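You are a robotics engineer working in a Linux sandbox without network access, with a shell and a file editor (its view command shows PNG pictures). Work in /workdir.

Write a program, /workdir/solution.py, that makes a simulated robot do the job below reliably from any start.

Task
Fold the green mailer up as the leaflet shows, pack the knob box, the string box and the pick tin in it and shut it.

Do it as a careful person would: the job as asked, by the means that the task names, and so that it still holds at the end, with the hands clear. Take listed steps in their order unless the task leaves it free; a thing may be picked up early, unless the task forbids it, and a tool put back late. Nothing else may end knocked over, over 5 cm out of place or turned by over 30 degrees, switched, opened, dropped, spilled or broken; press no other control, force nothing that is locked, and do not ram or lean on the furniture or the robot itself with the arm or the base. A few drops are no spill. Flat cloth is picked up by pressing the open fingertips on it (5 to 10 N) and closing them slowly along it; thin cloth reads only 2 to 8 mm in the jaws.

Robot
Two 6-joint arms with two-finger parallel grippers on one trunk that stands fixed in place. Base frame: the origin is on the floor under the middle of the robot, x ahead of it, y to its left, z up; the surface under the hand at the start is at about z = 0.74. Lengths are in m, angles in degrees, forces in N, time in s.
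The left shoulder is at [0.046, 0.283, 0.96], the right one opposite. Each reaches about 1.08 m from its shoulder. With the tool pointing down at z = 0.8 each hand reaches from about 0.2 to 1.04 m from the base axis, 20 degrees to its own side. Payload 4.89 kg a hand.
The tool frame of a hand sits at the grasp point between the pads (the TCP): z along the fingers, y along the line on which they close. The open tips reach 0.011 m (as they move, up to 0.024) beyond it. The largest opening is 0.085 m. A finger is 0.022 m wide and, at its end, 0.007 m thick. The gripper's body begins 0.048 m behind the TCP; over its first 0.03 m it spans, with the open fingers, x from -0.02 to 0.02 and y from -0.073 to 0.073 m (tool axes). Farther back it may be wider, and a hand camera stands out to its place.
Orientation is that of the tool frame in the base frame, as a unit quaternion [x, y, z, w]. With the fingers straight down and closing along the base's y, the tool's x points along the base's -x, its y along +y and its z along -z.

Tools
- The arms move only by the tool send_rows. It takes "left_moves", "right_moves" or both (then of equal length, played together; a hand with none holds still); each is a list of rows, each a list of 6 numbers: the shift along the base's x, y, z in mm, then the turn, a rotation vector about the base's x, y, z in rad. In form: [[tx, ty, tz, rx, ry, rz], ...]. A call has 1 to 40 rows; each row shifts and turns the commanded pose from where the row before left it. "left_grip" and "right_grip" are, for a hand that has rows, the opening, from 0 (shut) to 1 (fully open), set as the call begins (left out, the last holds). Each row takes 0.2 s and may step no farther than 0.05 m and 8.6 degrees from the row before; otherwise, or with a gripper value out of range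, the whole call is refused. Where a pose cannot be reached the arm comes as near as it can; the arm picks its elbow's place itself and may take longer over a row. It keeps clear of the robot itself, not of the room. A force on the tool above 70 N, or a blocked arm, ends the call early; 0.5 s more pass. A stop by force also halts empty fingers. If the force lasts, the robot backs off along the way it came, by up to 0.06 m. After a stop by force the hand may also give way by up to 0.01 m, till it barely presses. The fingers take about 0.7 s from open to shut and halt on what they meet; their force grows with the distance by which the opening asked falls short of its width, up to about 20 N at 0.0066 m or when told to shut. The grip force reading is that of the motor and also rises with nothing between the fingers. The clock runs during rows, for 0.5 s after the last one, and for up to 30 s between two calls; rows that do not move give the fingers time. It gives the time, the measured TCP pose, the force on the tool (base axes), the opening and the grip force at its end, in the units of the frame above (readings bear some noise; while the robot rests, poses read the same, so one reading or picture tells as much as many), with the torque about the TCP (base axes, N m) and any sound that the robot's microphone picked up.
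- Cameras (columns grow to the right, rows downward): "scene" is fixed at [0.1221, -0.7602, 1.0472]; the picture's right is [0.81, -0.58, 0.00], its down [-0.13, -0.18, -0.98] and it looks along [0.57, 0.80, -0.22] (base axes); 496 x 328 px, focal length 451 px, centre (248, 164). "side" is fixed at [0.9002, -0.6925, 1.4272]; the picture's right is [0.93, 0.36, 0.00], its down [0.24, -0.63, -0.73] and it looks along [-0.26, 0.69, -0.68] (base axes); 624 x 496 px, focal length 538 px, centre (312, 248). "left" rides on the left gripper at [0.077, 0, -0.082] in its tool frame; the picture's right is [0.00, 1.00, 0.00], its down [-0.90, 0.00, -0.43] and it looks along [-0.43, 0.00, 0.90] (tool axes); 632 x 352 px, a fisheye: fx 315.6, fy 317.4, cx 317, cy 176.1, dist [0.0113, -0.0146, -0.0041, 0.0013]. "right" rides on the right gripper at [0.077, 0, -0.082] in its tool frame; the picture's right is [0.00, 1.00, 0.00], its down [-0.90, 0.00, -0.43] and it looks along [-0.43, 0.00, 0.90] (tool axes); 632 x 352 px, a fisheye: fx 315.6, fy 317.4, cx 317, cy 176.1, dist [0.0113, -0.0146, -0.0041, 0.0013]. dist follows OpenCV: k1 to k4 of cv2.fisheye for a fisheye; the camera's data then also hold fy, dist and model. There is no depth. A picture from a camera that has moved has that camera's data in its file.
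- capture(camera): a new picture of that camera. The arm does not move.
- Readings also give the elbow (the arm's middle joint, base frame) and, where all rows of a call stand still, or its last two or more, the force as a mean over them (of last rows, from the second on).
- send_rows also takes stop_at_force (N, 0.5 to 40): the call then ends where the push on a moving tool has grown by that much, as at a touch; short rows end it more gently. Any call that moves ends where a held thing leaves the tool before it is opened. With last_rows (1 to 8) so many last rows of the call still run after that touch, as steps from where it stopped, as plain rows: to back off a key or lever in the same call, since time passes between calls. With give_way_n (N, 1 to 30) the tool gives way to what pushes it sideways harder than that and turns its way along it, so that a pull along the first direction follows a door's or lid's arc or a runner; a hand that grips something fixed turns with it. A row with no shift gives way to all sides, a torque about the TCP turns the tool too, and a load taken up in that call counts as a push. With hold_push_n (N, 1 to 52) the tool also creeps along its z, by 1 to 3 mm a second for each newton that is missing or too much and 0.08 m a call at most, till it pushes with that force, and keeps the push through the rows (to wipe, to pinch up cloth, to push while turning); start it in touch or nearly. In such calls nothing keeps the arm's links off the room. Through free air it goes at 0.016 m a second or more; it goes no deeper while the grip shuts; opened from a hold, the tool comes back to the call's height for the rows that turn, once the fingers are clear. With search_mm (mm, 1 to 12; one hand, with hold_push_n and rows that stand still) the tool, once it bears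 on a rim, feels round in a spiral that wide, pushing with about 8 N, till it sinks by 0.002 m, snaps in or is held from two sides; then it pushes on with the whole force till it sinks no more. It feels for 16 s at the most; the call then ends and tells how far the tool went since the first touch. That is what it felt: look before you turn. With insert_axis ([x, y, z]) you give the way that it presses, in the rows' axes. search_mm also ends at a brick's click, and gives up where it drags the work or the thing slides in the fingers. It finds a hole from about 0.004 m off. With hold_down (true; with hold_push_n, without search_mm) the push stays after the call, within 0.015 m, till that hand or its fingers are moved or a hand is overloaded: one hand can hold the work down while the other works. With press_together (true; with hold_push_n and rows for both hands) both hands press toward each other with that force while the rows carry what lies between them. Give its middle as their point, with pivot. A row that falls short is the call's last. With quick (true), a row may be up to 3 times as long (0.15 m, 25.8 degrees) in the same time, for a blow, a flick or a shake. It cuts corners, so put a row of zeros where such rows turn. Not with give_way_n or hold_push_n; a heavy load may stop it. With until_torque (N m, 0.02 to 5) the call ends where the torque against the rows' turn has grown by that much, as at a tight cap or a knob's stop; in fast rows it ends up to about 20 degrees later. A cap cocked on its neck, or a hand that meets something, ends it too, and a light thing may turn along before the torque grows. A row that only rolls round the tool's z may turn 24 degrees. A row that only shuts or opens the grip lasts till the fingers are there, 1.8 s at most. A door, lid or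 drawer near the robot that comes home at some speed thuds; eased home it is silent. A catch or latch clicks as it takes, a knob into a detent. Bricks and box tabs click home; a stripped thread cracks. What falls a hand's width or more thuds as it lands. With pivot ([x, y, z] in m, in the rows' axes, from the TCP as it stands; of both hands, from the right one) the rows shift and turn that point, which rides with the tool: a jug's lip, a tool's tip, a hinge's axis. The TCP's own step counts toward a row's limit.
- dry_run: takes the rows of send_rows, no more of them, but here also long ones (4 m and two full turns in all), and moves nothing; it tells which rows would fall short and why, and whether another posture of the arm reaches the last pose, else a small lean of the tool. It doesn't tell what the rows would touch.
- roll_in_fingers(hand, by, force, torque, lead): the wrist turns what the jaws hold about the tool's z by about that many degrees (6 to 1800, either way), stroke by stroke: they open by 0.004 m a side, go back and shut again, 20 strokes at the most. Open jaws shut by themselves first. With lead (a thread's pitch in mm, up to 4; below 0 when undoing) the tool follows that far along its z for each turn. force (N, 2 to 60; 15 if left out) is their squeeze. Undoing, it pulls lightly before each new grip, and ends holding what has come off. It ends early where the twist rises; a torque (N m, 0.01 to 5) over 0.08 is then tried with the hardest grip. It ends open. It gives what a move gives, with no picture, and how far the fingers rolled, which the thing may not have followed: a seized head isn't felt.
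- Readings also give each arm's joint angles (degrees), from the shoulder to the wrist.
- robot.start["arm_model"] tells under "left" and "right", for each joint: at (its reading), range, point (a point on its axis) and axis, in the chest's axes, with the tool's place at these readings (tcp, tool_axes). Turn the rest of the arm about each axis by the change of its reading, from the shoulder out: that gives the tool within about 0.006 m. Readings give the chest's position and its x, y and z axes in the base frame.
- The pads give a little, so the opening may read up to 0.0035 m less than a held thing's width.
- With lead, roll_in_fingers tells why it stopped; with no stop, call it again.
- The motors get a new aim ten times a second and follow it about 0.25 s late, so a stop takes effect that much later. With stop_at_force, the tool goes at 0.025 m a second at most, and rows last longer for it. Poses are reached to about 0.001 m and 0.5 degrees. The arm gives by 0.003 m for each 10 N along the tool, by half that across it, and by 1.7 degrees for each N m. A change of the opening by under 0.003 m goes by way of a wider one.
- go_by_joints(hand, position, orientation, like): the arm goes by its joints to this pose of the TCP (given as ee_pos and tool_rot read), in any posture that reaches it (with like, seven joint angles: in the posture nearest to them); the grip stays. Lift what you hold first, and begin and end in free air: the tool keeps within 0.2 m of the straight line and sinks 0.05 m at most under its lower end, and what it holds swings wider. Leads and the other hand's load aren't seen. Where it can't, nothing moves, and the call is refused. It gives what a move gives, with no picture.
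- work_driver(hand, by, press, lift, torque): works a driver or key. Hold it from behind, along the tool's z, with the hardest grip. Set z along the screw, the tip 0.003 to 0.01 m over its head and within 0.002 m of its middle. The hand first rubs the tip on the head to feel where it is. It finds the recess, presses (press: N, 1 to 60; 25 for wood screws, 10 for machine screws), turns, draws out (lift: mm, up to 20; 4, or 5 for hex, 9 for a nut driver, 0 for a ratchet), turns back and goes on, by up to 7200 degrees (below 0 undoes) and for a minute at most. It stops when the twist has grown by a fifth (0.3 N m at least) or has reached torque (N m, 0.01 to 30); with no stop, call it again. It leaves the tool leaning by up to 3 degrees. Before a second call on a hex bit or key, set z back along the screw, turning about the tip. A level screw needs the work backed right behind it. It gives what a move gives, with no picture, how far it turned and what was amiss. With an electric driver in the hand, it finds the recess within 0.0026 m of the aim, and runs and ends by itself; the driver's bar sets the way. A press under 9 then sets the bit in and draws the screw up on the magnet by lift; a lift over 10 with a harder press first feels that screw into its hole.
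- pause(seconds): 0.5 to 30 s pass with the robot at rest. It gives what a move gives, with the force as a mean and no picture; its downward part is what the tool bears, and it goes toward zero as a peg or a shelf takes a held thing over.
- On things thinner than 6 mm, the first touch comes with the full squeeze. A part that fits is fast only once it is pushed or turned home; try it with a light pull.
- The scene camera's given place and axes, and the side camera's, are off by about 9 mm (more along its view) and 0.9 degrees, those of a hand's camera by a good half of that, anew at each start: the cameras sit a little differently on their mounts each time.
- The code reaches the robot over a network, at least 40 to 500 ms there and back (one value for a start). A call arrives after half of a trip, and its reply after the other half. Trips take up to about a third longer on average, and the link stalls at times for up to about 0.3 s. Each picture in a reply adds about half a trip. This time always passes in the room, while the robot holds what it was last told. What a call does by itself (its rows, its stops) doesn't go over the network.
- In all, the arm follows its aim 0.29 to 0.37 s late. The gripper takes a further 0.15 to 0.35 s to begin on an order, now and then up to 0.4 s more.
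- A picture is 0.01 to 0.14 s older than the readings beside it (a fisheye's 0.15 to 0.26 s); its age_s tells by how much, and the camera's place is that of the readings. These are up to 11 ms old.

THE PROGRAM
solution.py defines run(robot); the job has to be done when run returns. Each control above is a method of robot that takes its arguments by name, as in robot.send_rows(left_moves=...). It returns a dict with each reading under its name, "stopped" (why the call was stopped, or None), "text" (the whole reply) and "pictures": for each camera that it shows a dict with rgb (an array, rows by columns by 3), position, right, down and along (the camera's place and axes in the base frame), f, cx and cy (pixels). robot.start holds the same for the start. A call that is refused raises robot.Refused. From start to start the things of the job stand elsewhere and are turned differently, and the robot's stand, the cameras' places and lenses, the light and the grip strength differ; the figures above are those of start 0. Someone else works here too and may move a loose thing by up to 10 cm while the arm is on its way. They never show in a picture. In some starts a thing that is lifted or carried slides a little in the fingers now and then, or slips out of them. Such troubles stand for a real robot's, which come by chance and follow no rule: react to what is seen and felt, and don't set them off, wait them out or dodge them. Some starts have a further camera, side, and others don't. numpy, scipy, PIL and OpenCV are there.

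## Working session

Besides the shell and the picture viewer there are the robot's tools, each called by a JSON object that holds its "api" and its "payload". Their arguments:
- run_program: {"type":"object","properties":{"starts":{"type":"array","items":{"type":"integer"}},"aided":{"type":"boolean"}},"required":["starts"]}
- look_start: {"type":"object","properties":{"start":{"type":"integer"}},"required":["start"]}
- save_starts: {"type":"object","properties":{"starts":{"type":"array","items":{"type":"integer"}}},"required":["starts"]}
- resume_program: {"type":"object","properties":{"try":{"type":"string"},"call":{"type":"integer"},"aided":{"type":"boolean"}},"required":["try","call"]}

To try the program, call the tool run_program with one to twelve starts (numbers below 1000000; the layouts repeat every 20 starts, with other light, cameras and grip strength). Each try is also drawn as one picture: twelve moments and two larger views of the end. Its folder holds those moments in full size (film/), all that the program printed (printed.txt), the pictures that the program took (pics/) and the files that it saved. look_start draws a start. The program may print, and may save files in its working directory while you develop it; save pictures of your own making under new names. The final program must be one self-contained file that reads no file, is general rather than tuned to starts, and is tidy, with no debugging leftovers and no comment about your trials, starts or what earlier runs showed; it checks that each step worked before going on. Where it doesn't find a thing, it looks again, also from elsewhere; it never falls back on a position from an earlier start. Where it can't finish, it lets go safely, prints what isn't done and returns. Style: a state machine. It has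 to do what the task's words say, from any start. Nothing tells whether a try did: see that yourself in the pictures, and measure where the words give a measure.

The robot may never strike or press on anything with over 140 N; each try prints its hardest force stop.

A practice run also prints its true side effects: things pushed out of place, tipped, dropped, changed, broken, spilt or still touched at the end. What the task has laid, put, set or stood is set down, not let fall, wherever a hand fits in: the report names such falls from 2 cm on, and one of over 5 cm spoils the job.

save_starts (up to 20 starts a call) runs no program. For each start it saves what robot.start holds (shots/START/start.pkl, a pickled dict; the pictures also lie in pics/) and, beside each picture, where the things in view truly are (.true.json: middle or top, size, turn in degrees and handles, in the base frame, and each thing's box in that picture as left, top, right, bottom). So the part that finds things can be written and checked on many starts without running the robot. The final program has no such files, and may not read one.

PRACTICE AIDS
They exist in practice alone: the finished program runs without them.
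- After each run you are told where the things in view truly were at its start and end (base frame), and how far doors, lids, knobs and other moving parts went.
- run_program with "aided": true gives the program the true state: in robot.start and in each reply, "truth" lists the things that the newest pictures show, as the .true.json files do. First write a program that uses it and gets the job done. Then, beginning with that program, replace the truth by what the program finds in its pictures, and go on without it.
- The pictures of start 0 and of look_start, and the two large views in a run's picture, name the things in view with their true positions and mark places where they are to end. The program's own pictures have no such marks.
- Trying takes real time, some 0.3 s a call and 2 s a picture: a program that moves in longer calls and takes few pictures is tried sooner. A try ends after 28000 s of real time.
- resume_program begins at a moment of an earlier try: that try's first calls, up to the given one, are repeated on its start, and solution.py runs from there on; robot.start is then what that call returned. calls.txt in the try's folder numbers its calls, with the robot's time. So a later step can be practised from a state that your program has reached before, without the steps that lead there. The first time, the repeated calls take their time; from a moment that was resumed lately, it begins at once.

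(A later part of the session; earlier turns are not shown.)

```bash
def _insp(s,side,ranges=None,*a,**k):
    _S.clear()
    try: return _oi(s,side,ranges,*a,**k)
    finally:
        m=s.mailer; t=_T.get('green mailer')
        log('  SEE',_N[0],HAND_ON[side][0],_S,m.pose if t is None else np.r_[unplaced(t[:2],m.pose),wrap(t[3]-m.pose[2])],*[f"{_sh(k)}={v:.0f}"+(f"({_T[k]:.0f})" if k in _T and abs(_T[k]-v)>1.5 else '') for k,v in m.folds.items() if k in (ranges or {}) or (abs(_T[k]-v)>2.5 if k in _T else k in ('front','back'))])
Workplace.inspect=_insp
class _D(list):
    def append(s,x): log('   item score',x)
DEBUG=_D()
def _dump(job,i):
    d={k:v for k,v in job.__dict__.items() if k not in ('robot','arms','mailer','layout','items','holds')}
    pickle.dump(dict(i=i,d=d,sent=job.arms.sent,offset=job.arms.offset,reading={k:v for k,v in job.arms.reading.items() if k not in('pictures','truth','arm_model')},mailer=job.mailer and job.mailer.__dict__,
        layout=job.layout and (job.layout.corner,np.uint8(np.minimum(job.layout.room,250)),np.uint8(np.minimum(job.layout.headroom,250))),items={k.name:v for k,v in job.items.items()},holds={k:tuple(v) for k,v in job.holds.items()}),open(f'state_{_N[0]}.pkl','wb'))
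def run(robot):
    global STATES
    R=_R(robot); i0=0
    if RESUME:
        S=pickle.loads(zlib.decompress(base64.b64decode(RESUME[1]))); _N[0]=RESUME[0]; R.start=S['reading']
    job=R.job=Job(R)
    if RESUME:
        i0=S['i']; job.__dict__.update(S['d']); job.arms.sent=S['sent']; job.arms.offset=S['offset']; job.mailer=Mailer([0,0,0]); job.mailer.__dict__.update(S['mailer'])
        job.layout=L=Layout.__new__(Layout); L.plan=Plan([]); L.corner=S['layout'][0]; L.room,L.headroom=map(np.float32,S['layout'][1:])
        job.items={k:S['items'][k.name] for k in ITEMS}; job.holds={k:Hold(*v) for k,v in S['holds'].items()}
    class Stop(Exception): pass
    fails=[0]
    def wrapped(i,st):
        def act(job):
            _dump(job,i); log('==',_N[0],f'{_N[1]:.0f}s',st.goal,job.attempt)
            if i>=UNTIL or fails[0]>=FAILS: raise Stop
            try: return st.action(job)
            except StepFailed as e:
                log('!! FAIL',e); fails[0]+=not any(w in str(e) for w in('missed','left the fingers')); raise
        return st._replace(action=act)
    STATES=tuple(wrapped(i,s) for i,s in enumerate(STATES))
    try: print('undone',[s.goal for s in work_through(job,i0)][:1])
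    except Stop: print('stop')
E
cat > mk.py <<'E'
import sys,glob,zlib,base64,ast,argparse
p=argparse.ArgumentParser(); p.add_argument('--final',action='store_true'); p.add_argument('--resume',nargs=2); p.add_argument('--until',type=int,default=99); p.add_argument('--fails',type=int,default=99); p.add_argument('--extra'); a=p.parse_args()
s=''.join(open(f).read() for f in sorted(glob.glob('/workdir/work/src/p*.py')))
if a.final: s=''.join(l for l in s.splitlines(True) if 'DEBUG' not in l)
else:
    r=None
    if a.resume: r=(int(a.resume[1]),base64.b64encode(zlib.compress(open(glob.glob(f'/workdir/runs/{a.resume[0]}/**/state_{a.resume[1]}.pkl',recursive=True)[0],'rb').read())).decode())
    s+=open('/workdir/work/dbg.py').read()+f'RESUME={r!r}\nUNTIL={a.until}\nFAILS={a.fails}\n'+(open(a.extra).read() if a.extra else '')
ast.parse(s); open('/workdir/solution.py','w').write(s)
E
python mk.py --until 5 --fails 2; python -m pyflakes /workdir/solution.py 2>&1 | head; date
```

```text
python3.13: No module named pyflakes
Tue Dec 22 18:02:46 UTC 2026
```

{"api": "run_program", "payload": {"starts": [109], "aided": true}}

```text
start 109: the program ran to its end; ended at 287 s after 164 calls; force stops 0; side effects: parts box is still touched; picture: runs/037_start109/film.png
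truly, at the start (base frame, m): green mailer middle [0.539, -0.17, 0.741], turned 50.0 degrees; knob box middle [0.555, 0.136, 0.751], turned -38.0 degrees; green mailer inside top [0.536, -0.168, 0.743], turned 50.0 degrees; string box middle [0.799, 0.172, 0.749], turned -91.0 degrees; pick tin middle [0.726, 0.119, 0.748], turned -3.0 degrees; thumbwheel middle [0.74, 0.31, 0.765], turned -90.0 degrees; thumbwheel middle [0.78, 0.31, 0.765], turned -90.0 degrees; tailpiece middle [0.61, 0.32, 0.746], turned -93.0 degrees; thumbwheel block middle [0.78, 0.31, 0.754], turned -90.0 degrees; switch tip middle [0.82, 0.31, 0.763], turned -90.0 degrees; dome knob middle [0.71, 0.383, 0.749], turned -90.0 degrees; saddle bridge middle [0.61, 0.383, 0.747], turned -87.0 degrees; dome knob middle [0.768, 0.383, 0.749], turned -90.0 degrees; green mailer left front ear middle [0.524, -0.312, 0.741], turned to -0.0 degrees (shut 90.0, open 0.0); green mailer right inner wall middle [0.665, -0.021, 0.741], turned to -0.0 degrees (shut 90.0, open 0.0); dome knob middle [0.826, 0.383, 0.749], turned -90.0 degrees
truly, at the end (base frame, m): green mailer middle [0.486, -0.129, 0.741], turned -83.0 degrees; knob box middle [0.589, 0.178, 0.751], turned 4.0 degrees; green mailer inside top [0.49, -0.128, 0.743], turned -83.0 degrees; string box middle [0.799, 0.172, 0.749], turned -91.0 degrees; pick tin middle [0.726, 0.119, 0.748], turned -3.0 degrees; green mailer back wall middle [0.568, -0.119, 0.741], turned to 0.1 degrees (shut 90.0, open 0.0); green mailer front wall middle [0.435, -0.135, 0.772], turned to 89.8 degrees (shut 90.0, open 0.0); green mailer left back ear middle [0.552, -0.003, 0.742], turned to 0.5 degrees (shut 90.0, open 0.0); green mailer left outer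 wall middle [0.471, -0.001, 0.742], turned to 0.0 degrees (shut 90.0, open 0.0); green mailer lid middle [0.648, -0.11, 0.742], turned to -0.0 degrees (shut 90.0, open 0.0); green mailer right back ear middle [0.58, -0.236, 0.742], turned to 0.4 degrees (shut 90.0, open 0.0); green mailer left front ear middle [0.41, -0.023, 0.771], turned to -31.7 degrees (shut 90.0, open 0.0); green mailer right outer wall middle [0.502, -0.257, 0.742], turned to 0.1 degrees (shut 90.0, open 0.0); green mailer right front ear middle [0.437, -0.25, 0.771], turned to -31.7 degrees (shut 90.0, open 0.0); green mailer right inner wall middle [0.509, -0.323, 0.742], turned to -0.1 degrees (shut 90.0, open 0.0); green mailer right wall top middle [0.506, -0.29, 0.742], turned to 0.7 degrees (shut 90.0, open 0.0)
truly, parts that move: green mailer left front ear turns from 90 (shut) to 0 (open) degrees: -0 at the start, -67.2 to 0.8 on the way, -31.7 at the end; green mailer right inner wall turns from 90 (shut) to 0 (open) degrees: -0 at the start, -0.1 to -0 on the way, -0.1 at the end; green mailer front wall turns from 90 (shut) to 0 (open) degrees: 0 at the start, 0 to 158 on the way, 89.8 at the end; green mailer left outer wall turns from 90 (shut) to 0 (open) degrees: -0 at the start, -0.1 to 0.1 on the way, 0 at the end; green mailer left wall top turns from 90 (shut) to 0 (open) degrees: -0 at the start, -0.5 to 0.7 on the way, 0.7 at the end; green mailer left inner wall turns from 90 (shut) to 0 (open) degrees: -0 at the start, -0 to 0.6 on the way, 0.5 at the end; green mailer left back ear turns from 90 (shut) to 0 (open) degrees: 0 at the start, 0 to 0.6 on the way, 0.5 at the end; green mailer right lid wing turns from 90 (shut) to 0 (open) degrees: 0 at the start, 0 to 0.3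 on the way, 0.3 at the end
Could not turn the mailer to the robot: the mailer does not follow the fingers.
stop
```

```bash
cd /workdir; ls runs/037*; cut -c1-190 $(find runs/037* -name log.txt) | grep -v "/press " | head -90
```

```text
calls.txt
film
film.png
log.txt
pics
printed.txt
solution.py
state_0.pkl
state_10.pkl
state_108.pkl
state_121.pkl
state_130.pkl
state_164.pkl
state_22.pkl
== 0 0s find the mailer and the parts 0
1 survey1017 L[679.2 202.6 379.8] F[ 0.1 -0.1  0.8] w84.9 R[ 567.4 -315.3  379.6] F[-0.4  0.   0.1] w85.1
2 survey1018/views_from L[418.3 120.9 399.8] F[-0.6 -0.1 -0.3] w84.9 R[ 419.4 -281.5  400.7] F[-0.5  0.   0.5] w85.1
3 PIC left green mailer[ 539. -170.  741.   50.    0.] knob box[555. 136. 751. -38.   0.] string box[799. 172. 749. -91.   0.] pick tin[726. 119. 748.  -3.   0.]
4 PIC right
5 survey1018/views_from L[548.6 121.3 370.4] F[ 0.6  0.1 -0. ] w84.9 R[ 549.6 -330.2  369.1] F[ 0.5  0.1 -0.1] w85.1
6 PIC left
7 PIC right
8 survey1018/views_from L[579.4 120.2 369.9] F[-0.2  0.1 -0.2] w84.9 R[ 579.8 -221.1  370.9] F[ 0.   0.3 -0.1] w85.1
9 PIC left
10 PIC right
   item score (0.83, 0.77)
   item score (0.59, 0.98)
   item score (0.77, 0.86)
== 10 14s make room for the work 0
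11 clear_space1041  R[ 480.1 -430.5  298.6] F[-0.2 -0.1 -0.1] w85.1
12 clear_space1046/pick L[554.2 137.7  48.5] F[ 0.3 -0.6 -0.2] w60.5 
13 PIC left
   item score (0.93, 0.83)
14 clear_space1046/pick/settle L[552.3 138.9  31.8] F[ 0.1 -0.3 -0.2] w60.5 
15 clear_space1046/pick/settle L[551.5 139.1   9.9] F[ 0.3 -0.2 -0.2] w60.5 
16 clear_space1046/pick/set_grip L[551.5 139.   10. ] F[-0.  -0.   0.1] w44.2 
17 clear_space1046/pick/carry L[553.1 139.   49.3] F[-0.3  0.1 -0.8] w44.2 
18 clear_space1048/carry L[583.2 176.8  25.3] F[ 0.2 -0.1 -0.9] w44.2 
19 clear_space1049/set_down/carry L[584.8 177.8  10.2] F[-0.3  0.3  1.8] w44.2  stopped in row 8 (left hand): the force on the tool changed by as much as was asked; the commanded pose now li
20 clear_space1049/set_down/set_grip L[584.8 177.8  10.2] F[-0.1  0.  -0.1] w52.1 
21 clear_space1051 L[584.8 175.5  90.8] F[-0.1  0.2  0.2] w52.1 
22 PIC left knob box[589. 178. 751.   4.   0.]
   item score (0.95, 0.88)
== 22 43s turn the mailer to the robot 0
23 place_blank1063/look_at_blank/views_from L[509.6  21.3 231.9] F[-0.4 -0.7  0.3] w52.1 R[ 509.9 -317.3  230.8] F[ 0.1  0.1 -0.3] w85.1
24 PIC right
25 PIC left
26 place_blank1078/slide_blank L[398.7 -53.   15.6] F[ 0.1 -0.2 -0.3] w0.0 R[ 598.5 -225.2   18.3] F[ 0.6 -0.1 -0.4] w0.1
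27 place_blank1078/slide_blank L[400.5 -53.9   4.3] F[0.4 0.1 1.6] w0.0 R[ 599.7 -222.6    3.9] F[-0.3 -2.4  6. ] w0.1
28 PIC left
29 PIC right
32 place_blank1078/slide_blank L[400.6 -53.9   3.3] F[-7.4  2.6 17.8] w0.0 R[ 599.8 -222.6    3.5] F[-2.  -3.6 16.9] w0.1
33 place_blank1078/slide_blank L[610.3 -40.7   3.7] F[-5.5  5.7 17.8] w0.0 R[ 436.  -231.8    4. ] F[ 3.  -5.2 14.6] w0.1
34 place_blank1078/slide_blank L[610.6 -40.2  35.4] F[ 0.4  0.1 -0.9] w0.0 R[ 434.2 -230.7   37.3] F[ 0.2 -0.4 -0.2] w0.1
35 place_blank1063/look_at_blank/views_from L[513.7  22.1 228.3] F[-0.7  0.3  0.6] w0.0 R[ 510.4 -317.1  229.7] F[-0.4 -0.4  0.6] w0.1
36 PIC right green mailer[ 523. -195.  742.    4.    0.]
37 PIC left
38 place_blank1078/slide_blank L[507.9 -15.1  20.4] F[ 0.6 -0.2 -0.4] w0.0 R[ 527.3 -274.6   18.3] F[ 0.5  0.1 -0.3] w0.1
39 place_blank1078/slide_blank L[507.5 -16.1   3.8] F[0.3 0.1 3.4] w0.0 R[ 526.9 -275.6    3.7] F[-0.1  0.2  7.4] w0.1
40 PIC left
41 PIC right
44 place_blank1078/slide_blank L[502.9  -7.7   3.6] F[ 2.5 -5.5 14.1] w0.0 R[ 520.7 -265.2    3.4] F[ 3.1 -5.4 15.9] w0.1
45 place_blank1078/slide_blank L[608.7 -42.9   3.3] F[-5.6  5.3 17.2] w0.0 R[ 436.2 -234.7    3.6] F[ 5.  -4.7 14.8] w0.1
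46 place_blank1078/slide_blank L[609.6 -43.3  34.1] F[ 0.5 -0.4 -0.5] w0.0 R[ 433.9 -232.9   36.7] F[ 0.4 -0.5  0. ] w0.1
47 place_blank1063/look_at_blank/views_from L[511.   20.5 228.6] F[-1.   0.8  0.5] w0.0 R[ 513.1 -316.9  228.8] F[-0.4 -0.4  0.8] w0.1
48 PIC right green mailer[ 512. -194.  742.  -15.    0.] rFE=1.1
49 PIC left
50 place_blank1078/slide_blank L[559.2 -19.8  20.7] F[ 0.2  0.1 -0.1] w0.0 R[ 485.6 -273.    18.4] F[ 0.4 -0.4 -0. ] w0.1
51 place_blank1078/slide_blank L[558.3 -22.3   3.7] F[-0.1  1.6  5.1] w0.0 R[ 489.1 -271.4    3.7] F[-1.1 -0.9  4.6] w0.1
52 PIC left
53 PIC right
55 place_blank1078/slide_blank L[551.6 -13.4   3.5] F[ 3.8 -3.5 13.6] w0.0 R[ 482.2 -259.6    3.5] F[ 1.9 -5.6 12.3] w0.1
56 place_blank1078/slide_blank L[605.6 -41.7   3.2] F[-7.   5.4 19.1] w0.0 R[ 436.8 -236.5    3.6] F[ 4.6 -4.7 14.2] w0.1
57 place_blank1078/slide_blank L[605.2 -44.3  35. ] F[0.2 0.4 0.9] w0.0 R[ 434.  -234.9   37.7] F[ 0.3  0.2 -0.9] w0.1
58 place_blank1063/look_at_blank/views_from L[510.   19.5 226.9] F[-0.7  0.6  0.3] w0.0 R[ 510.3 -319.3  230.5] F[-0.3 -0.4  0.8] w0.1
59 PIC right green mailer[ 504. -190.  742.  -25.    0.]
60 PIC left
61 place_blank1078/slide_blank L[579.8 -27.9  19. ] F[ 0.3  0.2 -0.4] w0.0 R[ 470.7 -259.3   18.3] F[ 0.4  0.  -0.4] w0.1
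62 place_blank1078/slide_blank L[578.1 -27.8   3.7] F[-0.3  0.1  4. ] w0.0 R[ 470.  -264.4    3.9] F[-0.   2.   5.7] w0.1
63 PIC left
64 PIC right
67 place_blank1078/slide_blank L[571.6 -18.1   3.5] F[ 3.  -4.8 13.3] w0.0 R[ 465.1 -257.1    3.4] F[ 2.1 -5.1 16.3] w0.1
68 place_blank1078/slide_blank L[604.5 -36.3   3.4] F[-5.5  6.  17.1] w0.0 R[ 437.2 -236.2    3.3] F[ 6.2 -6.6 19.2] w0.1
69 place_blank1078/slide_blank L[605.  -38.2  35.2] F[ 0.1 -0.5 -0.1] w0.0 R[ 432.9 -234.2   36.3] F[ 0.2 -0.7  0. ] w0.1
70 place_blank1063/look_at_blank/views_from L[510.1  23.3 233.7] F[-0.9  0.4  0.3] w0.0 R[ 509.1 -318.7  232.2] F[-0.5 -0.   0.6] w0.1
71 PIC right green mailer[ 500. -183.  742.  -29.    0.]
72 PIC left
73 place_blank1078/slide_blank L[586.9 -26.9  15. ] F[ 0.2 -0.1 -0.4] w0.0 R[ 459.7 -252.8   12.8] F[ 0.2 -0.1 -0.2] w0.1
74 place_blank1078/slide_blank L[585.6 -26.6   3.7] F[-0.4  0.2  4.3] w0.0 R[ 458.4 -253.     4.1] F[0.6 0.9 3. ] w0.1
75 PIC left
76 PIC right
78 place_blank1078/slide_blank L[582.5 -23.5   3.4] F[ 4.  -3.5 12.4] w0.0 R[ 455.9 -250.6    3.5] F[ 2.2 -3.2 10.9] w0.1
80 place_blank1078/slide_blank L[605.  -38.7   3.4] F[-3.8  4.  11.8] w0.0 R[ 436.  -236.2    3.5] F[ 3.7 -4.7 11.8] w0.1
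81 place_blank1078/slide_blank L[605.4 -40.7  38.5] F[ 0.5 -1.1 -0.7] w0.0 R[ 433.4 -234.8   37.5] F[-0.4 -0.1  0.2] w0.1
82 place_blank1063/look_at_blank/views_from L[509.7  22.7 229.3] F[-1.   0.2  0.4] w0.0 R[ 509.5 -317.3  230. ] F[-0.2 -0.4  0.7] w0.1
83 PIC right green mailer[ 497. -181.  742.  -33.    0.]
84 PIC left
85 place_blank1078/slide_blank L[ 378.5 -106.2   18. ] F[ 0.1 -0.  -0.1] w0.0 R[ 614.4 -260.    19.4] F[ 0.6  0.2 -0.5] w0.1
86 place_blank1078/slide_blank L[ 378.  -104.3    3.9] F[-0.8 -0.5  2.4] w0.0 R[ 612.  -257.3    4.2] F[ 0.6 -0.5  1.5] w0.1
87 PIC left
88 PIC right
91 place_blank1078/slide_blank L[ 375.3 -101.3    3.5] F[ 4.1 -4.5 12.5] w0.0 R[ 611.3 -256.5    3.3] F[ 3.5 -4.7 16.5] w0.1
92 place_blank1078/slide_blank L[464.9 -10.    3.6] F[-7.6 -0.5 18.4] w0.0 R[ 489.4 -292.8    3.6] F[ 7.9 -1.6 17.8] w0.1
93 place_blank1078/slide_blank L[473.6  14.5   4. ] F[-1.7 -4.2 13.8] w0.0 R[ 492.  -269.6    3.4] F[-2.1 -7.3 18.2] w0.1
```

```bash
cd /workdir/work; wc -l src/*.py mk.py dbg.py; cat src/p0_head.py src/p1_model.py
```

```text
   41 src/p0_head.py
  118 src/p1_model.py
  175 src/p2_vision.py
  149 src/p3_table.py
  113 src/p4_layout.py
  163 src/p5_arms.py
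  246 src/p6_job.py
  487 src/p7_states.py
    9 mk.py
   70 dbg.py
 1571 total
"""Fold the green mailer, pack the three parts in it and shut it.

Lengths are in mm, angles in degrees and forces in N. "Table" coordinates are the base frame
with z = 0 on the table top. "Mailer" coordinates have their origin under the middle of the
mailer's floor, x along its long side and y toward the lid.
"""
from collections import namedtuple

import cv2
import numpy as np
from scipy import ndimage
from scipy.spatial.transform import Rotation

TABLE_TOP = np.array([0.0, 0.0, 740.0])
HANDS = ("left", "right")


class StepFailed(Exception):
    """A step did not have the effect that it should have had."""


def unit(v):
    v = np.asarray(v, float)
    return v / (np.linalg.norm(v, axis=-1, keepdims=True) + 1e-12)


def heading(angle):
    return np.stack([np.cos(np.radians(angle)), np.sin(np.radians(angle))], -1)


def wrap(angle):
    return (angle + 180) % 360 - 180


def placed(points, pose):
    """Plane points of a frame at pose (x, y, yaw), in the coordinates of that pose."""
    return np.asarray(points, float) @ heading([pose[2], pose[2] + 90]) + pose[:2]


def unplaced(points, pose):
    return (np.asarray(points, float) - pose[:2]) @ heading([pose[2], pose[2] + 90]).T


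# ---------------------------------------------------------------- the mailer's shape

CARD = 3.0
Panel = namedtuple("Panel", "name parent hinge outward outline")


def _panels():
    def across(half):
        return half + [(-x, y) for x, y in reversed(half)]

    notch = [(11.2 * np.cos(a), -112.2 + 11.2 * np.sin(a)) for a in np.radians([0, 25, 50, 75])]
    panels = [
        Panel("floor", None, None, None, across([(98.3, -51.6), (98.3, 51.6)])),
        Panel("front", "floor", (0, -51.6), (0, -1),
              across(notch[::-1] + [(95, -112.2), (95, -51.6)])),
        Panel("back", "floor", (0, 51.6), (0, 1), across([(95, 51.6), (95, 112.5)])),
        Panel("lid", "back", (0, 112.5), (0, 1), across([(87.1, 112.5), (87.1, 212.3)])),
        Panel("tuck", "lid", (0, 212.3), (0, 1),
              across([(82.3, 212.3), (82.3, 247), (79.7, 256.5), (73, 264), (63, 267)])),
    ]
    ear = [(95, 53.7), (142, 56), (142, 94.4), (117, 109), (95, 110)]
    wing = [(87.1, 115.5), (102, 119.4), (119, 131.3), (139, 157.2), (139, 187.3), (87.1, 206.2)]
    for s in (1, -1):
        for name, parent, outline in (
            ("front ear", "front", [(x, -y) for x, y in reversed(ear)]),
            ("back ear", "back", ear),
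            ("wing", "lid", wing),
            ("outer", "floor", [(98.3, -52.5), (159.6, -52.5), (159.6, 52.5), (98.3, 52.5)]),
            ("top", ("outer", s), [(159.6, -48.6), (166.2, -48.6), (166.2, 48.6), (159.6, 48.6)]),
            ("inner", ("top", s), [(166.2, -48.6), (225.6, -45.6), (225.6, 45.6), (166.2, 48.6)]),
        ):
            panels.append(Panel((name, s), parent, (s * outline[0][0], 0), (s, 0),
                                [(s * x, y) for x, y in outline][::s]))
    return panels


class Shape:
    """The blank as hinged panels, with points spaced along every panel's edges."""

    CELL, REACH = 0.5, 300

    def __init__(self):
        self.panels = _panels()
        self.index = {p.name: i for i, p in enumerate(self.panels)}
        self.chart = np.full((int(2 * self.REACH / self.CELL),) * 2, 255, np.uint8)
        points, normals, owners = [], [], []
        for i, panel in enumerate(self.panels):
            corners = np.array(panel.outline, float)
            cv2.fillPoly(self.chart, [np.rint((corners + self.REACH) / self.CELL).astype(np.int32)], i)
            for a, b in zip(corners, np.roll(corners, -1, 0)):
                n = max(1, int(np.linalg.norm(b - a) / 6))
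                points += [a + (b - a) * (k + 1) / (n + 1) for k in range(n)]
                normals += [unit([b[1] - a[1], a[0] - b[0]])] * n
                owners += [i] * n
        self.points, self.normals, self.owner = map(np.array, (points, normals, owners))
        self.cut = self.panel_at(self.points + self.normals) == 255

    def panel_at(self, points):
        cell = np.clip(np.rint((points + self.REACH) / self.CELL), 0, len(self.chart) - 1).astype(int)
        return self.chart[cell[..., 1], cell[..., 0]]

    def borne_by(self, names):
        """Indices of the named panels and of all that hang on them."""
        names = set(names)
        for panel in self.panels:
            if panel.parent in names:
                names.add(panel.name)
        return [self.index[name] for name in names]

    def frames(self, pose, folds):
        """Axes and origin of each panel's middle plane in table coordinates."""
        axes = [Rotation.from_euler("z", pose[2], degrees=True).as_matrix()]
        origins = [np.array([pose[0], pose[1], CARD / 2])]
        for panel in self.panels[1:]:
            k, (ox, oy) = self.index[panel.parent], panel.outward
            turn = cv2.Rodrigues(np.radians(folds.get(panel.name, 0.0)) * np.array([oy, -ox, 0.0]))[0]
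            hinge = np.array([*panel.hinge, 0.0])
            origins.append(origins[k] + axes[k] @ (hinge - turn @ hinge))
            axes.append(axes[k] @ turn)
        return np.array(axes), np.array(origins)

    def hits(self, frames, eye, targets):
        """For each panel and target: the part of the way from the eye at which the ray meets it."""
        axes, origins = frames
        start = np.einsum("pij,pi->pj", axes, eye - origins)[:, None]
        way = (targets - eye) @ axes
        part = -start[..., 2] / np.where(abs(way[..., 2]) < 1e-9, 1e-9, way[..., 2])
        met = self.panel_at(start[..., :2] + part[..., None] * way[..., :2])
        return np.where((met == np.arange(len(axes))[:, None]) & (part > 0), part, np.inf)

    def edges(self, frames, eye):
        """Edge points at which green should end as seen from the eye.

        Gives their panels, their places in those panels' frames, and the directions away
        from the green and along the edge.
        """
        axes, origins = frames[0][self.owner], frames[1][self.owner]
        middle = origins + np.einsum("nij,nj->ni", axes[:, :, :2], self.points)
        outward = np.einsum("nij,nj->ni", axes[:, :, :2], self.normals)
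        sight = unit(eye - middle)
        face = axes[:, :, 2] * np.sign(np.sum(axes[:, :, 2] * sight, 1))[:, None]
        aside = unit(np.cross(np.cross(face, outward), sight))
        aside *= np.sign(np.sum(aside * outward, 1))[:, None]
        point = middle + CARD / 2 * np.where(self.cut[:, None], face, aside)
        distance = np.linalg.norm(eye - point, axis=1)
        inside = self.hits(frames, eye, point - 2 * aside)
        inside[self.owner, np.arange(len(point))] = np.inf
        outside = self.hits(frames, eye, point + 5 * aside).min(0)
        in_view = np.minimum(inside.min(0), outside) > 1 - 4 / distance
        cut_shows = self.cut & (CARD * np.sum(outward * sight, 1) / distance > 0.006)
        keep = in_view & (np.isinf(outside) | cut_shows)
        local = np.einsum("nij,ni->nj", axes, point - origins)
        return self.owner[keep], local[keep], aside[keep], np.cross(face, outward)[keep]


SHAPE = Shape()
```

```bash
cd /workdir/work; cat src/p5_arms.py src/p6_job.py
```

```text
# ---------------------------------------------------------------- moving the hands

def stance(lean=(0, 0), camera=(0, -1)):
    """Fingers down with the camera on that side, the hand leaning toward x and y by `lean`."""
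    x, z = unit([*camera, 0]), np.array([0, 0, -1.0])
    upright = Rotation.from_matrix(np.array([x, np.cross(z, x), z]).T)
    return Rotation.from_rotvec(np.radians([-lean[1], lean[0], 0])) * upright


def blend(a, b, part):
    return Rotation.from_rotvec((b * a.inv()).as_rotvec() * min(part, 1)) * a


def tip_extent(rotation, direction, thickness=14):
    """How far the fingertips stand out from their middle in that direction."""
    return abs(rotation.inv().apply(direction)) @ [11, thickness / 2, 0]


class Arms:
    """Moves the fingertips along paths that are given in the frame that `frame()` tells."""

    def __init__(self, robot, frame):
        self.robot, self.frame, self.reading = robot, frame, robot.start
        self.sent = {hand: self.tcp(hand) for hand in HANDS}
        self.offset = {}
        for hand in HANDS:
            self.use_tip(hand, 85)

    def use_tip(self, hand, opening=0, aside=0):
        """Steer by the point level with the tips at that opening, `aside` along the jaws' line."""
        self.offset[hand] = np.array([0, aside, np.sqrt(57.5 ** 2 - (opening / 2 - 5.7) ** 2) - 33.2])

    def tcp(self, hand):
        return (np.array(self.reading[hand + "_ee_pos"]) * 1000 - TABLE_TOP,
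                Rotation.from_quat(self.reading[hand + "_tool_rot"]))

    def axes(self):
        x, y, yaw = self.frame()
        return np.array([x, y, 0]), Rotation.from_euler("z", yaw, degrees=True)

    def local(self, hand, pose):
        origin, turn = self.axes()
        return turn.inv().apply(pose[0] + pose[1].apply(self.offset[hand]) - origin), turn.inv() * pose[1]

    def tip(self, hand):
        return self.local(hand, self.tcp(hand))[0]

    def aim(self, hand):
        return self.local(hand, self.sent[hand])

    def force(self, hand):
        force = self.reading.get(hand + "_mean force", self.reading[hand + "_force"])
        return self.axes()[1].inv().apply(force)

    def opening(self, hand):
        return self.reading[hand + "_gripper_width"] * 1000

    def resync(self, hand):
        """Count further moves from where the hand is, rather than from where it was sent."""
        self.sent[hand] = self.tcp(hand)

    def poses(self, paths, step, turn):
        """TCP poses, one for each row, along paths of points or (point, rotation) pairs."""
        origin, axes = self.axes()
        now, poses = {hand: self.aim(hand) for hand in paths}, {hand: [] for hand in paths}
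        for i in range(max(map(len, paths.values()))):
            goals, count = {}, 1
            for hand, path in paths.items():
                goal = path[min(i, len(path) - 1)]
                point, rotation = goal if len(goal) == 2 else (goal, now[hand][1])
                goals[hand] = np.array(point, float), rotation
                count = max(count, np.ceil(np.linalg.norm(point - now[hand][0]) / step - 1e-6),
                            np.ceil(np.degrees((rotation * now[hand][1].inv()).magnitude()) / turn))
            for hand, (point, rotation) in now.items():
                for part in np.arange(1, count + 1) / count:
                    tool = axes * blend(rotation, goals[hand][1], part)
                    tip = origin + axes.apply(point + (goals[hand][0] - point) * part)
                    poses[hand].append((tip - tool.apply(self.offset[hand]), tool))
            now = goals
        return poses

    def move(self, paths, step=30, turn=7, rest=2, grip=None, touch=None, carrying=False):
        """Run the hands' paths together; tells whether they ran to the end.

        They end early at a touch of that many N, or where a carried thing leaves the fingers.
        """
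        options = {} if touch is None else {"stop_at_force": touch}
        if grip is not None:
            options.update({hand + "_grip": min(1.0, grip / 85) for hand in paths})
        poses = {hand: row + row[-1:] * rest for hand, row in self.poses(paths, step, turn).items()}
        for first in range(0, len(next(iter(poses.values()))), 40):
            batch = {hand: row[first:first + 40] for hand, row in poses.items()}
            if self.send(batch, options):
                continue
            lost = "left the tool" in self.reading["text"]
            reason = self.reading["stopped"]
            self.renew_holds(paths)
            if (carrying and lost) or touch is not None:
                return False
            if not lost:
                raise StepFailed(f"a move was stopped ({reason})")
            done = first + np.argmin(sum(np.linalg.norm([p - self.sent[hand][0] for p, _ in row], axis=1)
                                         for hand, row in batch.items()))
            return self.move({hand: [self.local(hand, pose) for pose in row[done:]]
                              for hand, row in poses.items()}, step + 1, turn + 1, 1, grip)
        for hand in paths:
            if np.linalg.norm(self.tip(hand) - self.aim(hand)[0]) > 15 + np.linalg.norm(self.force(hand)):
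                self.resync(hand)
                raise StepFailed(f"the {hand} hand did not get where it was sent")
        return True

    def send(self, poses, options):
        rows = {hand + "_moves": [[*map(float, b[0] - a[0]), *map(float, (b[1] * a[1].inv()).as_rotvec())]
                                  for a, b in zip([self.sent[hand]] + row, row)]
                for hand, row in poses.items()}
        try:
            self.reading = self.robot.send_rows(**rows, **options)
        except self.robot.Refused as refusal:
            raise StepFailed(f"a move was refused ({refusal})") from refusal
        self.sent.update({hand: row[-1] for hand, row in poses.items()})
        return not self.reading["stopped"]

    def renew_holds(self, stopped_hands):
        """A stop takes the push off both hands: send the one that stood still back to its aim."""
        still = {hand: [self.aim(hand)] for hand in HANDS if hand not in stopped_hands
                 and np.linalg.norm(self.tip(hand) - self.aim(hand)[0]) > 3}
        for hand in HANDS:
            self.resync(hand)
        if still:
            self.send(self.poses(still, 30, 7), {})

    def go(self, hand, *path, **how):
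        return self.move({hand: path}, **how)

    def shift(self, hand, by, **how):
        return self.go(hand, self.aim(hand)[0] + by, **how)

    def set_grip(self, hand, opening):
        self.shift(hand, (0, 0, 0), rest=5, grip=opening)

    def settle(self, hand, point, rotation, **how):
        self.resync(hand)
        return self.go(hand, (point, rotation), **how)

    def hop(self, hand, point, rotation, height, **how):
        """Rise to that height, cross over and come down on the point."""
        upright = self.aim(hand)[1]
        self.resync(hand)
        x, y, z = self.tip(hand)
        self.go(hand, ((x, y, max(z, height)), upright), ((*point[:2], height), rotation), point, **how)

    def press(self, wanted, stride=3, tolerance=2, rounds=4):
        """Step until the forces on the hands are as wanted (nan: any); tells whether they are."""
        for left in range(rounds, -1, -1):
            errors = {hand: np.nan_to_num(self.force(hand) - force) for hand, force in wanted.items()}
            if max(abs(error).max() for error in errors.values()) < tolerance:
                return True
            if left:
                self.move({hand: [self.aim(hand)[0] + np.clip(error * [0.25, 0.25, 0.3], -stride, stride)]
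                           for hand, error in errors.items()}, rest=3)
        return False


# ---------------------------------------------------------------- the job

ANY = np.nan
RIGHT, LEFT = 1, -1
HAND_ON = {RIGHT: "right", LEFT: "left"}
SIDE_OF = {"right": RIGHT, "left": LEFT}
FORWARD = (-1, 0)
Hold = namedtuple("Hold", "way spot rotation opening force")


def floor_hold(x, y, lean, pull):
    """The left fingertips on the open blank, drawing it against the other hand's push."""
    return Hold([((x, y, 70), stance(lean))], (x, y, CARD), stance(lean), 0, (0, pull, 38))


def flap_hold(side):
    """Open fingers on the flat side wall."""
    rotation = stance((28 * side, 0), (side, 0))
    return Hold([((205 * side, -10, 70), rotation), ((155 * side, 0, 35), rotation)],
                (150 * side, 0, CARD), rotation, 85, (0, 0, 36))


def inside_hold(side):
    """Fingertips on the floor between the standing walls."""
    x, entry, rotation = 33 * side, stance((8 * side, -26)), stance((8 * side, -18))
    return Hold([((160 * side, -35, 95), entry), ((x, -30, 90), entry), ((x, -14, 66), entry)],
                (x, -8, CARD), rotation, 0, (4 * side, 0, 35))


def pinch_hold(side):
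    """The finished side wall between the fingers."""
    rotation = stance((0, -18))
    return Hold([((190 * side, -50, 100), rotation), ((95 * side, -38, 80), rotation)],
                (95 * side, -26, 40), rotation, 34, (0, 0, 20))


def rim_hold(side):
    """Open fingers on top of the finished side wall, out of the lid's way."""
    rotation = stance((22 * side, 0), (side, 0))
    return Hold([((190 * side, -20, 110), rotation), ((103 * side, -3, 85), rotation)],
                (103 * side, -3, 61), rotation, 70, (0, 0, 28))


def on_flap(hinge, flat, upward, angle, radius, rotation, thickness=14):
    """Waypoint with the fingertips on the back of a flap that is folded by that angle."""
    cos, sin = heading(angle)
    along = np.multiply(flat, cos) + np.multiply(upward, sin)
    normal = np.multiply(upward, cos) - np.multiply(flat, sin)
    return hinge + along * radius - normal * (CARD / 2 + tip_extent(rotation, normal, thickness)), rotation


def standby(side):
    """From here a hand is clear of the mailer at every stage and sees its own half of it."""
    return (190 * side, -30, 125), stance((15 * side, -12))


def require(condition, complaint):
    if not condition:
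        raise StepFailed(complaint)


class Workplace:
    """What is known about the table, and the ways to look at, hold and carry the things on it."""

    def __init__(self, robot):
        self.robot = robot
        self.mailer = self.layout = self.route = None
        self.in_place = False
        self.arms = Arms(robot, self.frame)
        self.mounts = {hand: np.zeros(6) for hand in HANDS}
        self.items, self.holds = {}, {}

    def frame(self):
        return self.mailer.pose if self.in_place else np.zeros(3)

    def capture(self, hand):
        return View(self.robot.capture(camera=hand)["pictures"][hand], hand, self.mounts[hand])

    def views_from(self, *places):
        views = []
        for place in places:
            self.arms.move({hand: [pose] for hand, pose in place.items()}, step=40)
            views += [self.capture(hand) for hand in place]
        return views

    def inspect(self, side, ranges=None):
        """Go to standby and bring the belief up to date; `ranges` bounds the creases in doubt."""
        hand, mailer, ranges = HAND_ON[side], self.mailer, ranges or {}
        self.release(hand)
        doubtful, views = SHAPE.borne_by(ranges), []
        for place in (standby(side), ((230 * side, -50, 220), stance((20 * side, -5)))):
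            if np.linalg.norm(self.arms.tip(hand) - place[0]) > 12 or self.arms.opening(hand) > 2:
                self.arms.use_tip(hand)
                self.arms.settle(hand, *place, grip=0)
            views.append(self.capture(hand))
            if mailer.fit(views, without=doubtful) < 0.5:
                mailer.search(views[-1], doubtful)
                mailer.fit(views, without=doubtful)
            seen = [mailer.measure(views, name, *limits) for name, limits in ranges.items()]
            if mailer.fit(views, self.loose_creases()) > 0.55 and all(seen):
                return views
        raise StepFailed("the mailer cannot be made out")

    def loose_creases(self):
        folds = self.mailer.folds
        locked = [(name, side) for side in HAND_ON if folds.get(("inner", side), 0) > 85
                  for name in ("front ear", "back ear", "top", "inner")]
        return [name for name in folds if name not in locked]

    def hold(self, side, hold):
        hand, arms = HAND_ON[side], self.arms
        if hand not in self.holds or self.holds[hand].spot != hold.spot:
            self.release(hand)
            pinch = hold.spot == pinch_hold(side).spot
            arms.use_tip(hand, 9 if pinch else hold.opening)
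            arms.resync(hand)
            self.holds[hand] = hold
            arms.go(hand, *hold.way, (np.add(hold.spot, (0, 0, 14)), hold.rotation), grip=hold.opening)
            corner = 0 if pinch else tip_extent(hold.rotation, (0, 0, 1)) - 2.5
            arms.settle(hand, np.add(hold.spot, (0, 0, corner)), hold.rotation)
            if pinch:
                arms.set_grip(hand, 0)
                require(6 < arms.opening(hand) < 14, "the side wall is not between the fingers")
            else:
                arms.press({hand: (ANY, ANY, 10)}, tolerance=6)
        arms.press({hand: hold.force}, stride=6, tolerance=3, rounds=5)
        require(arms.force(hand)[2] > 0.5 * hold.force[2], "the mailer is not held down")

    def release(self, hand):
        hold, arms = self.holds.pop(hand, None), self.arms
        if hold:
            arms.press({hand: (0, 0, 5)}, stride=12, tolerance=4, rounds=2)
            if arms.opening(hand) < hold.opening - 10:
                arms.set_grip(hand, hold.opening)
            arms.go(hand, arms.aim(hand)[0] + (0, 0, 14), *hold.way[::-1])

    def stand_by(self, side):
        hand = HAND_ON[side]
        self.release(hand)
        self.arms.use_tip(hand)
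        self.arms.settle(hand, *standby(side), grip=0)

    def back_off(self):
        """Take the hands up off the work; a holding hand goes last."""
        for hand in sorted(HANDS, key=lambda h: h in self.holds):
            if hand not in self.holds:
                rotation = self.arms.aim(hand)[1]
                self.arms.resync(hand)
                x, y, z = self.arms.tip(hand)
                self.arms.go(hand, (x, y, z), ((x, y, max(z, 85)), rotation), step=15,
                             grip=self.arms.opening(hand) + 10)
                if self.in_place:
                    self.arms.go(hand, (230 * SIDE_OF[hand], y if y > 30 else min(y, -35), max(z, 100)))
            if self.in_place:
                self.stand_by(SIDE_OF[hand])

    def search_item(self, item):
        """Look for the item over the whole table, from more and more places."""
        self.arms.shift("left", (0, 0, max(0, 260 - self.arms.tip("left")[2])))
        self.in_place, was_in_place, views = False, self.in_place, []
        try:
            for x, y in ((500, 150), (680, 150), (400, 250), (520, -60), (680, -80)):
                views += self.views_from({"left": ((x, y, 330), stance((10, 0), FORWARD))})
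                pose = Plan(views).find_item(item)
                if pose is not None:
                    self.items[item] = pose
                    return
        finally:
            self.in_place = was_in_place
        raise StepFailed(f"the {item.name} is not to be seen")

    def item_pose(self, item):
        pose, frame = self.items[item], self.frame()
        return np.array([*unplaced(pose[:2], frame), pose[2] - frame[2]])

    def grip_side(self, item):
        """The end of the item over which the hand can lean."""
        pose = self.item_pose(item)

        def cost(end):
            hand = pose[:2] + np.outer([60, 100, 140], end)
            by_lid = self.in_place and np.any(np.all(abs(hand - [0, 15]) < [175, 85], 1))
            return (placed(end, (0, 0, self.frame()[2])) @ [1, -0.3] + 5 * by_lid
                    + 5 * (self.layout.least(self.layout.headroom, placed(hand, self.frame())) < 30))

        return min(heading(pose[2] + np.array([0, 180])), key=cost)

    def detour(self, point, rotation, height):
        """Way from beside the mailer to a point, turning the hand where the lid is far off."""
        way = [((-300, -20, height), rotation)] if self.in_place else []
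        if self.in_place and point[0] > -260:
            way.append(((-300, point[1], height), rotation))
        return way

    def pick(self, item, lean, margin):
        """Grip the item across its width with the left hand and lift it a little."""
        arms, first = self.arms, True
        arms.use_tip("left", item.width)
        for _ in range(5):
            end, before = self.grip_side(item), self.items[item]
            rotation, spot = stance(end * lean, end), self.item_pose(item)[:2] + 4 * end
            turned = (rotation * arms.aim("left")[1].inv()).magnitude() > 0.6
            way = self.detour(spot, rotation, 100) if first or turned else []
            if way:
                way = self.detour(arms.tip("left") * [1, not first, 1], arms.aim("left")[1],
                                  max(100, arms.tip("left")[2]))[::-1] + way
            arms.resync("left")
            arms.go("left", *way, ((*spot, 90), rotation), (*spot, 48), grip=item.width + 2 * margin)
            pose, first = Plan([self.capture("left")]).find_item(item), False
            if pose is None:
                self.search_item(item)
                continue
            self.items[item] = pose
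            if np.linalg.norm(pose[:2] - before[:2]) < 15 and abs(wrap(2 * (pose[2] - before[2]))) < 24:
                break
        else:
            raise StepFailed(f"the {item.name} is not where it was seen")
        along = heading(self.item_pose(item)[2])
        end = along * np.sign(along @ end)
        rotation, spot = stance(end * lean, end), self.item_pose(item)[:2] + 4 * end
        arms.settle("left", (*spot, item.height + 12), rotation)
        reached = arms.settle("left", (*spot, grip_height(item)), rotation, step=5, touch=8)
        if reached or arms.tip("left")[2] < grip_height(item) + 3:
            arms.set_grip("left", 0)
        height = arms.tip("left")[2]
        require(abs(arms.opening("left") - item.width) < 3.5, f"the {item.name} was missed")
        self.carry(item, (*spot, height + 38))
        return height

    def carry(self, item, *path, **how):
        arrived = self.arms.go("left", *path, carrying=True, **how)
        require(abs(self.arms.opening("left") - item.width) < 4 and (arrived or "touch" in how),
                f"the {item.name} left the fingers")
        return arrived

    def set_down(self, item, spot, height, rotation):
        """Lower the item till it bears on what is under it, and open the fingers."""
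        self.arms.resync("left")
        self.carry(item, ((*spot, height + 7), rotation), (*spot, height - 2), step=3, touch=3)
        self.arms.set_grip("left", item.width + 8)


def grip_height(item):
    return max(7, item.height - 13)
```

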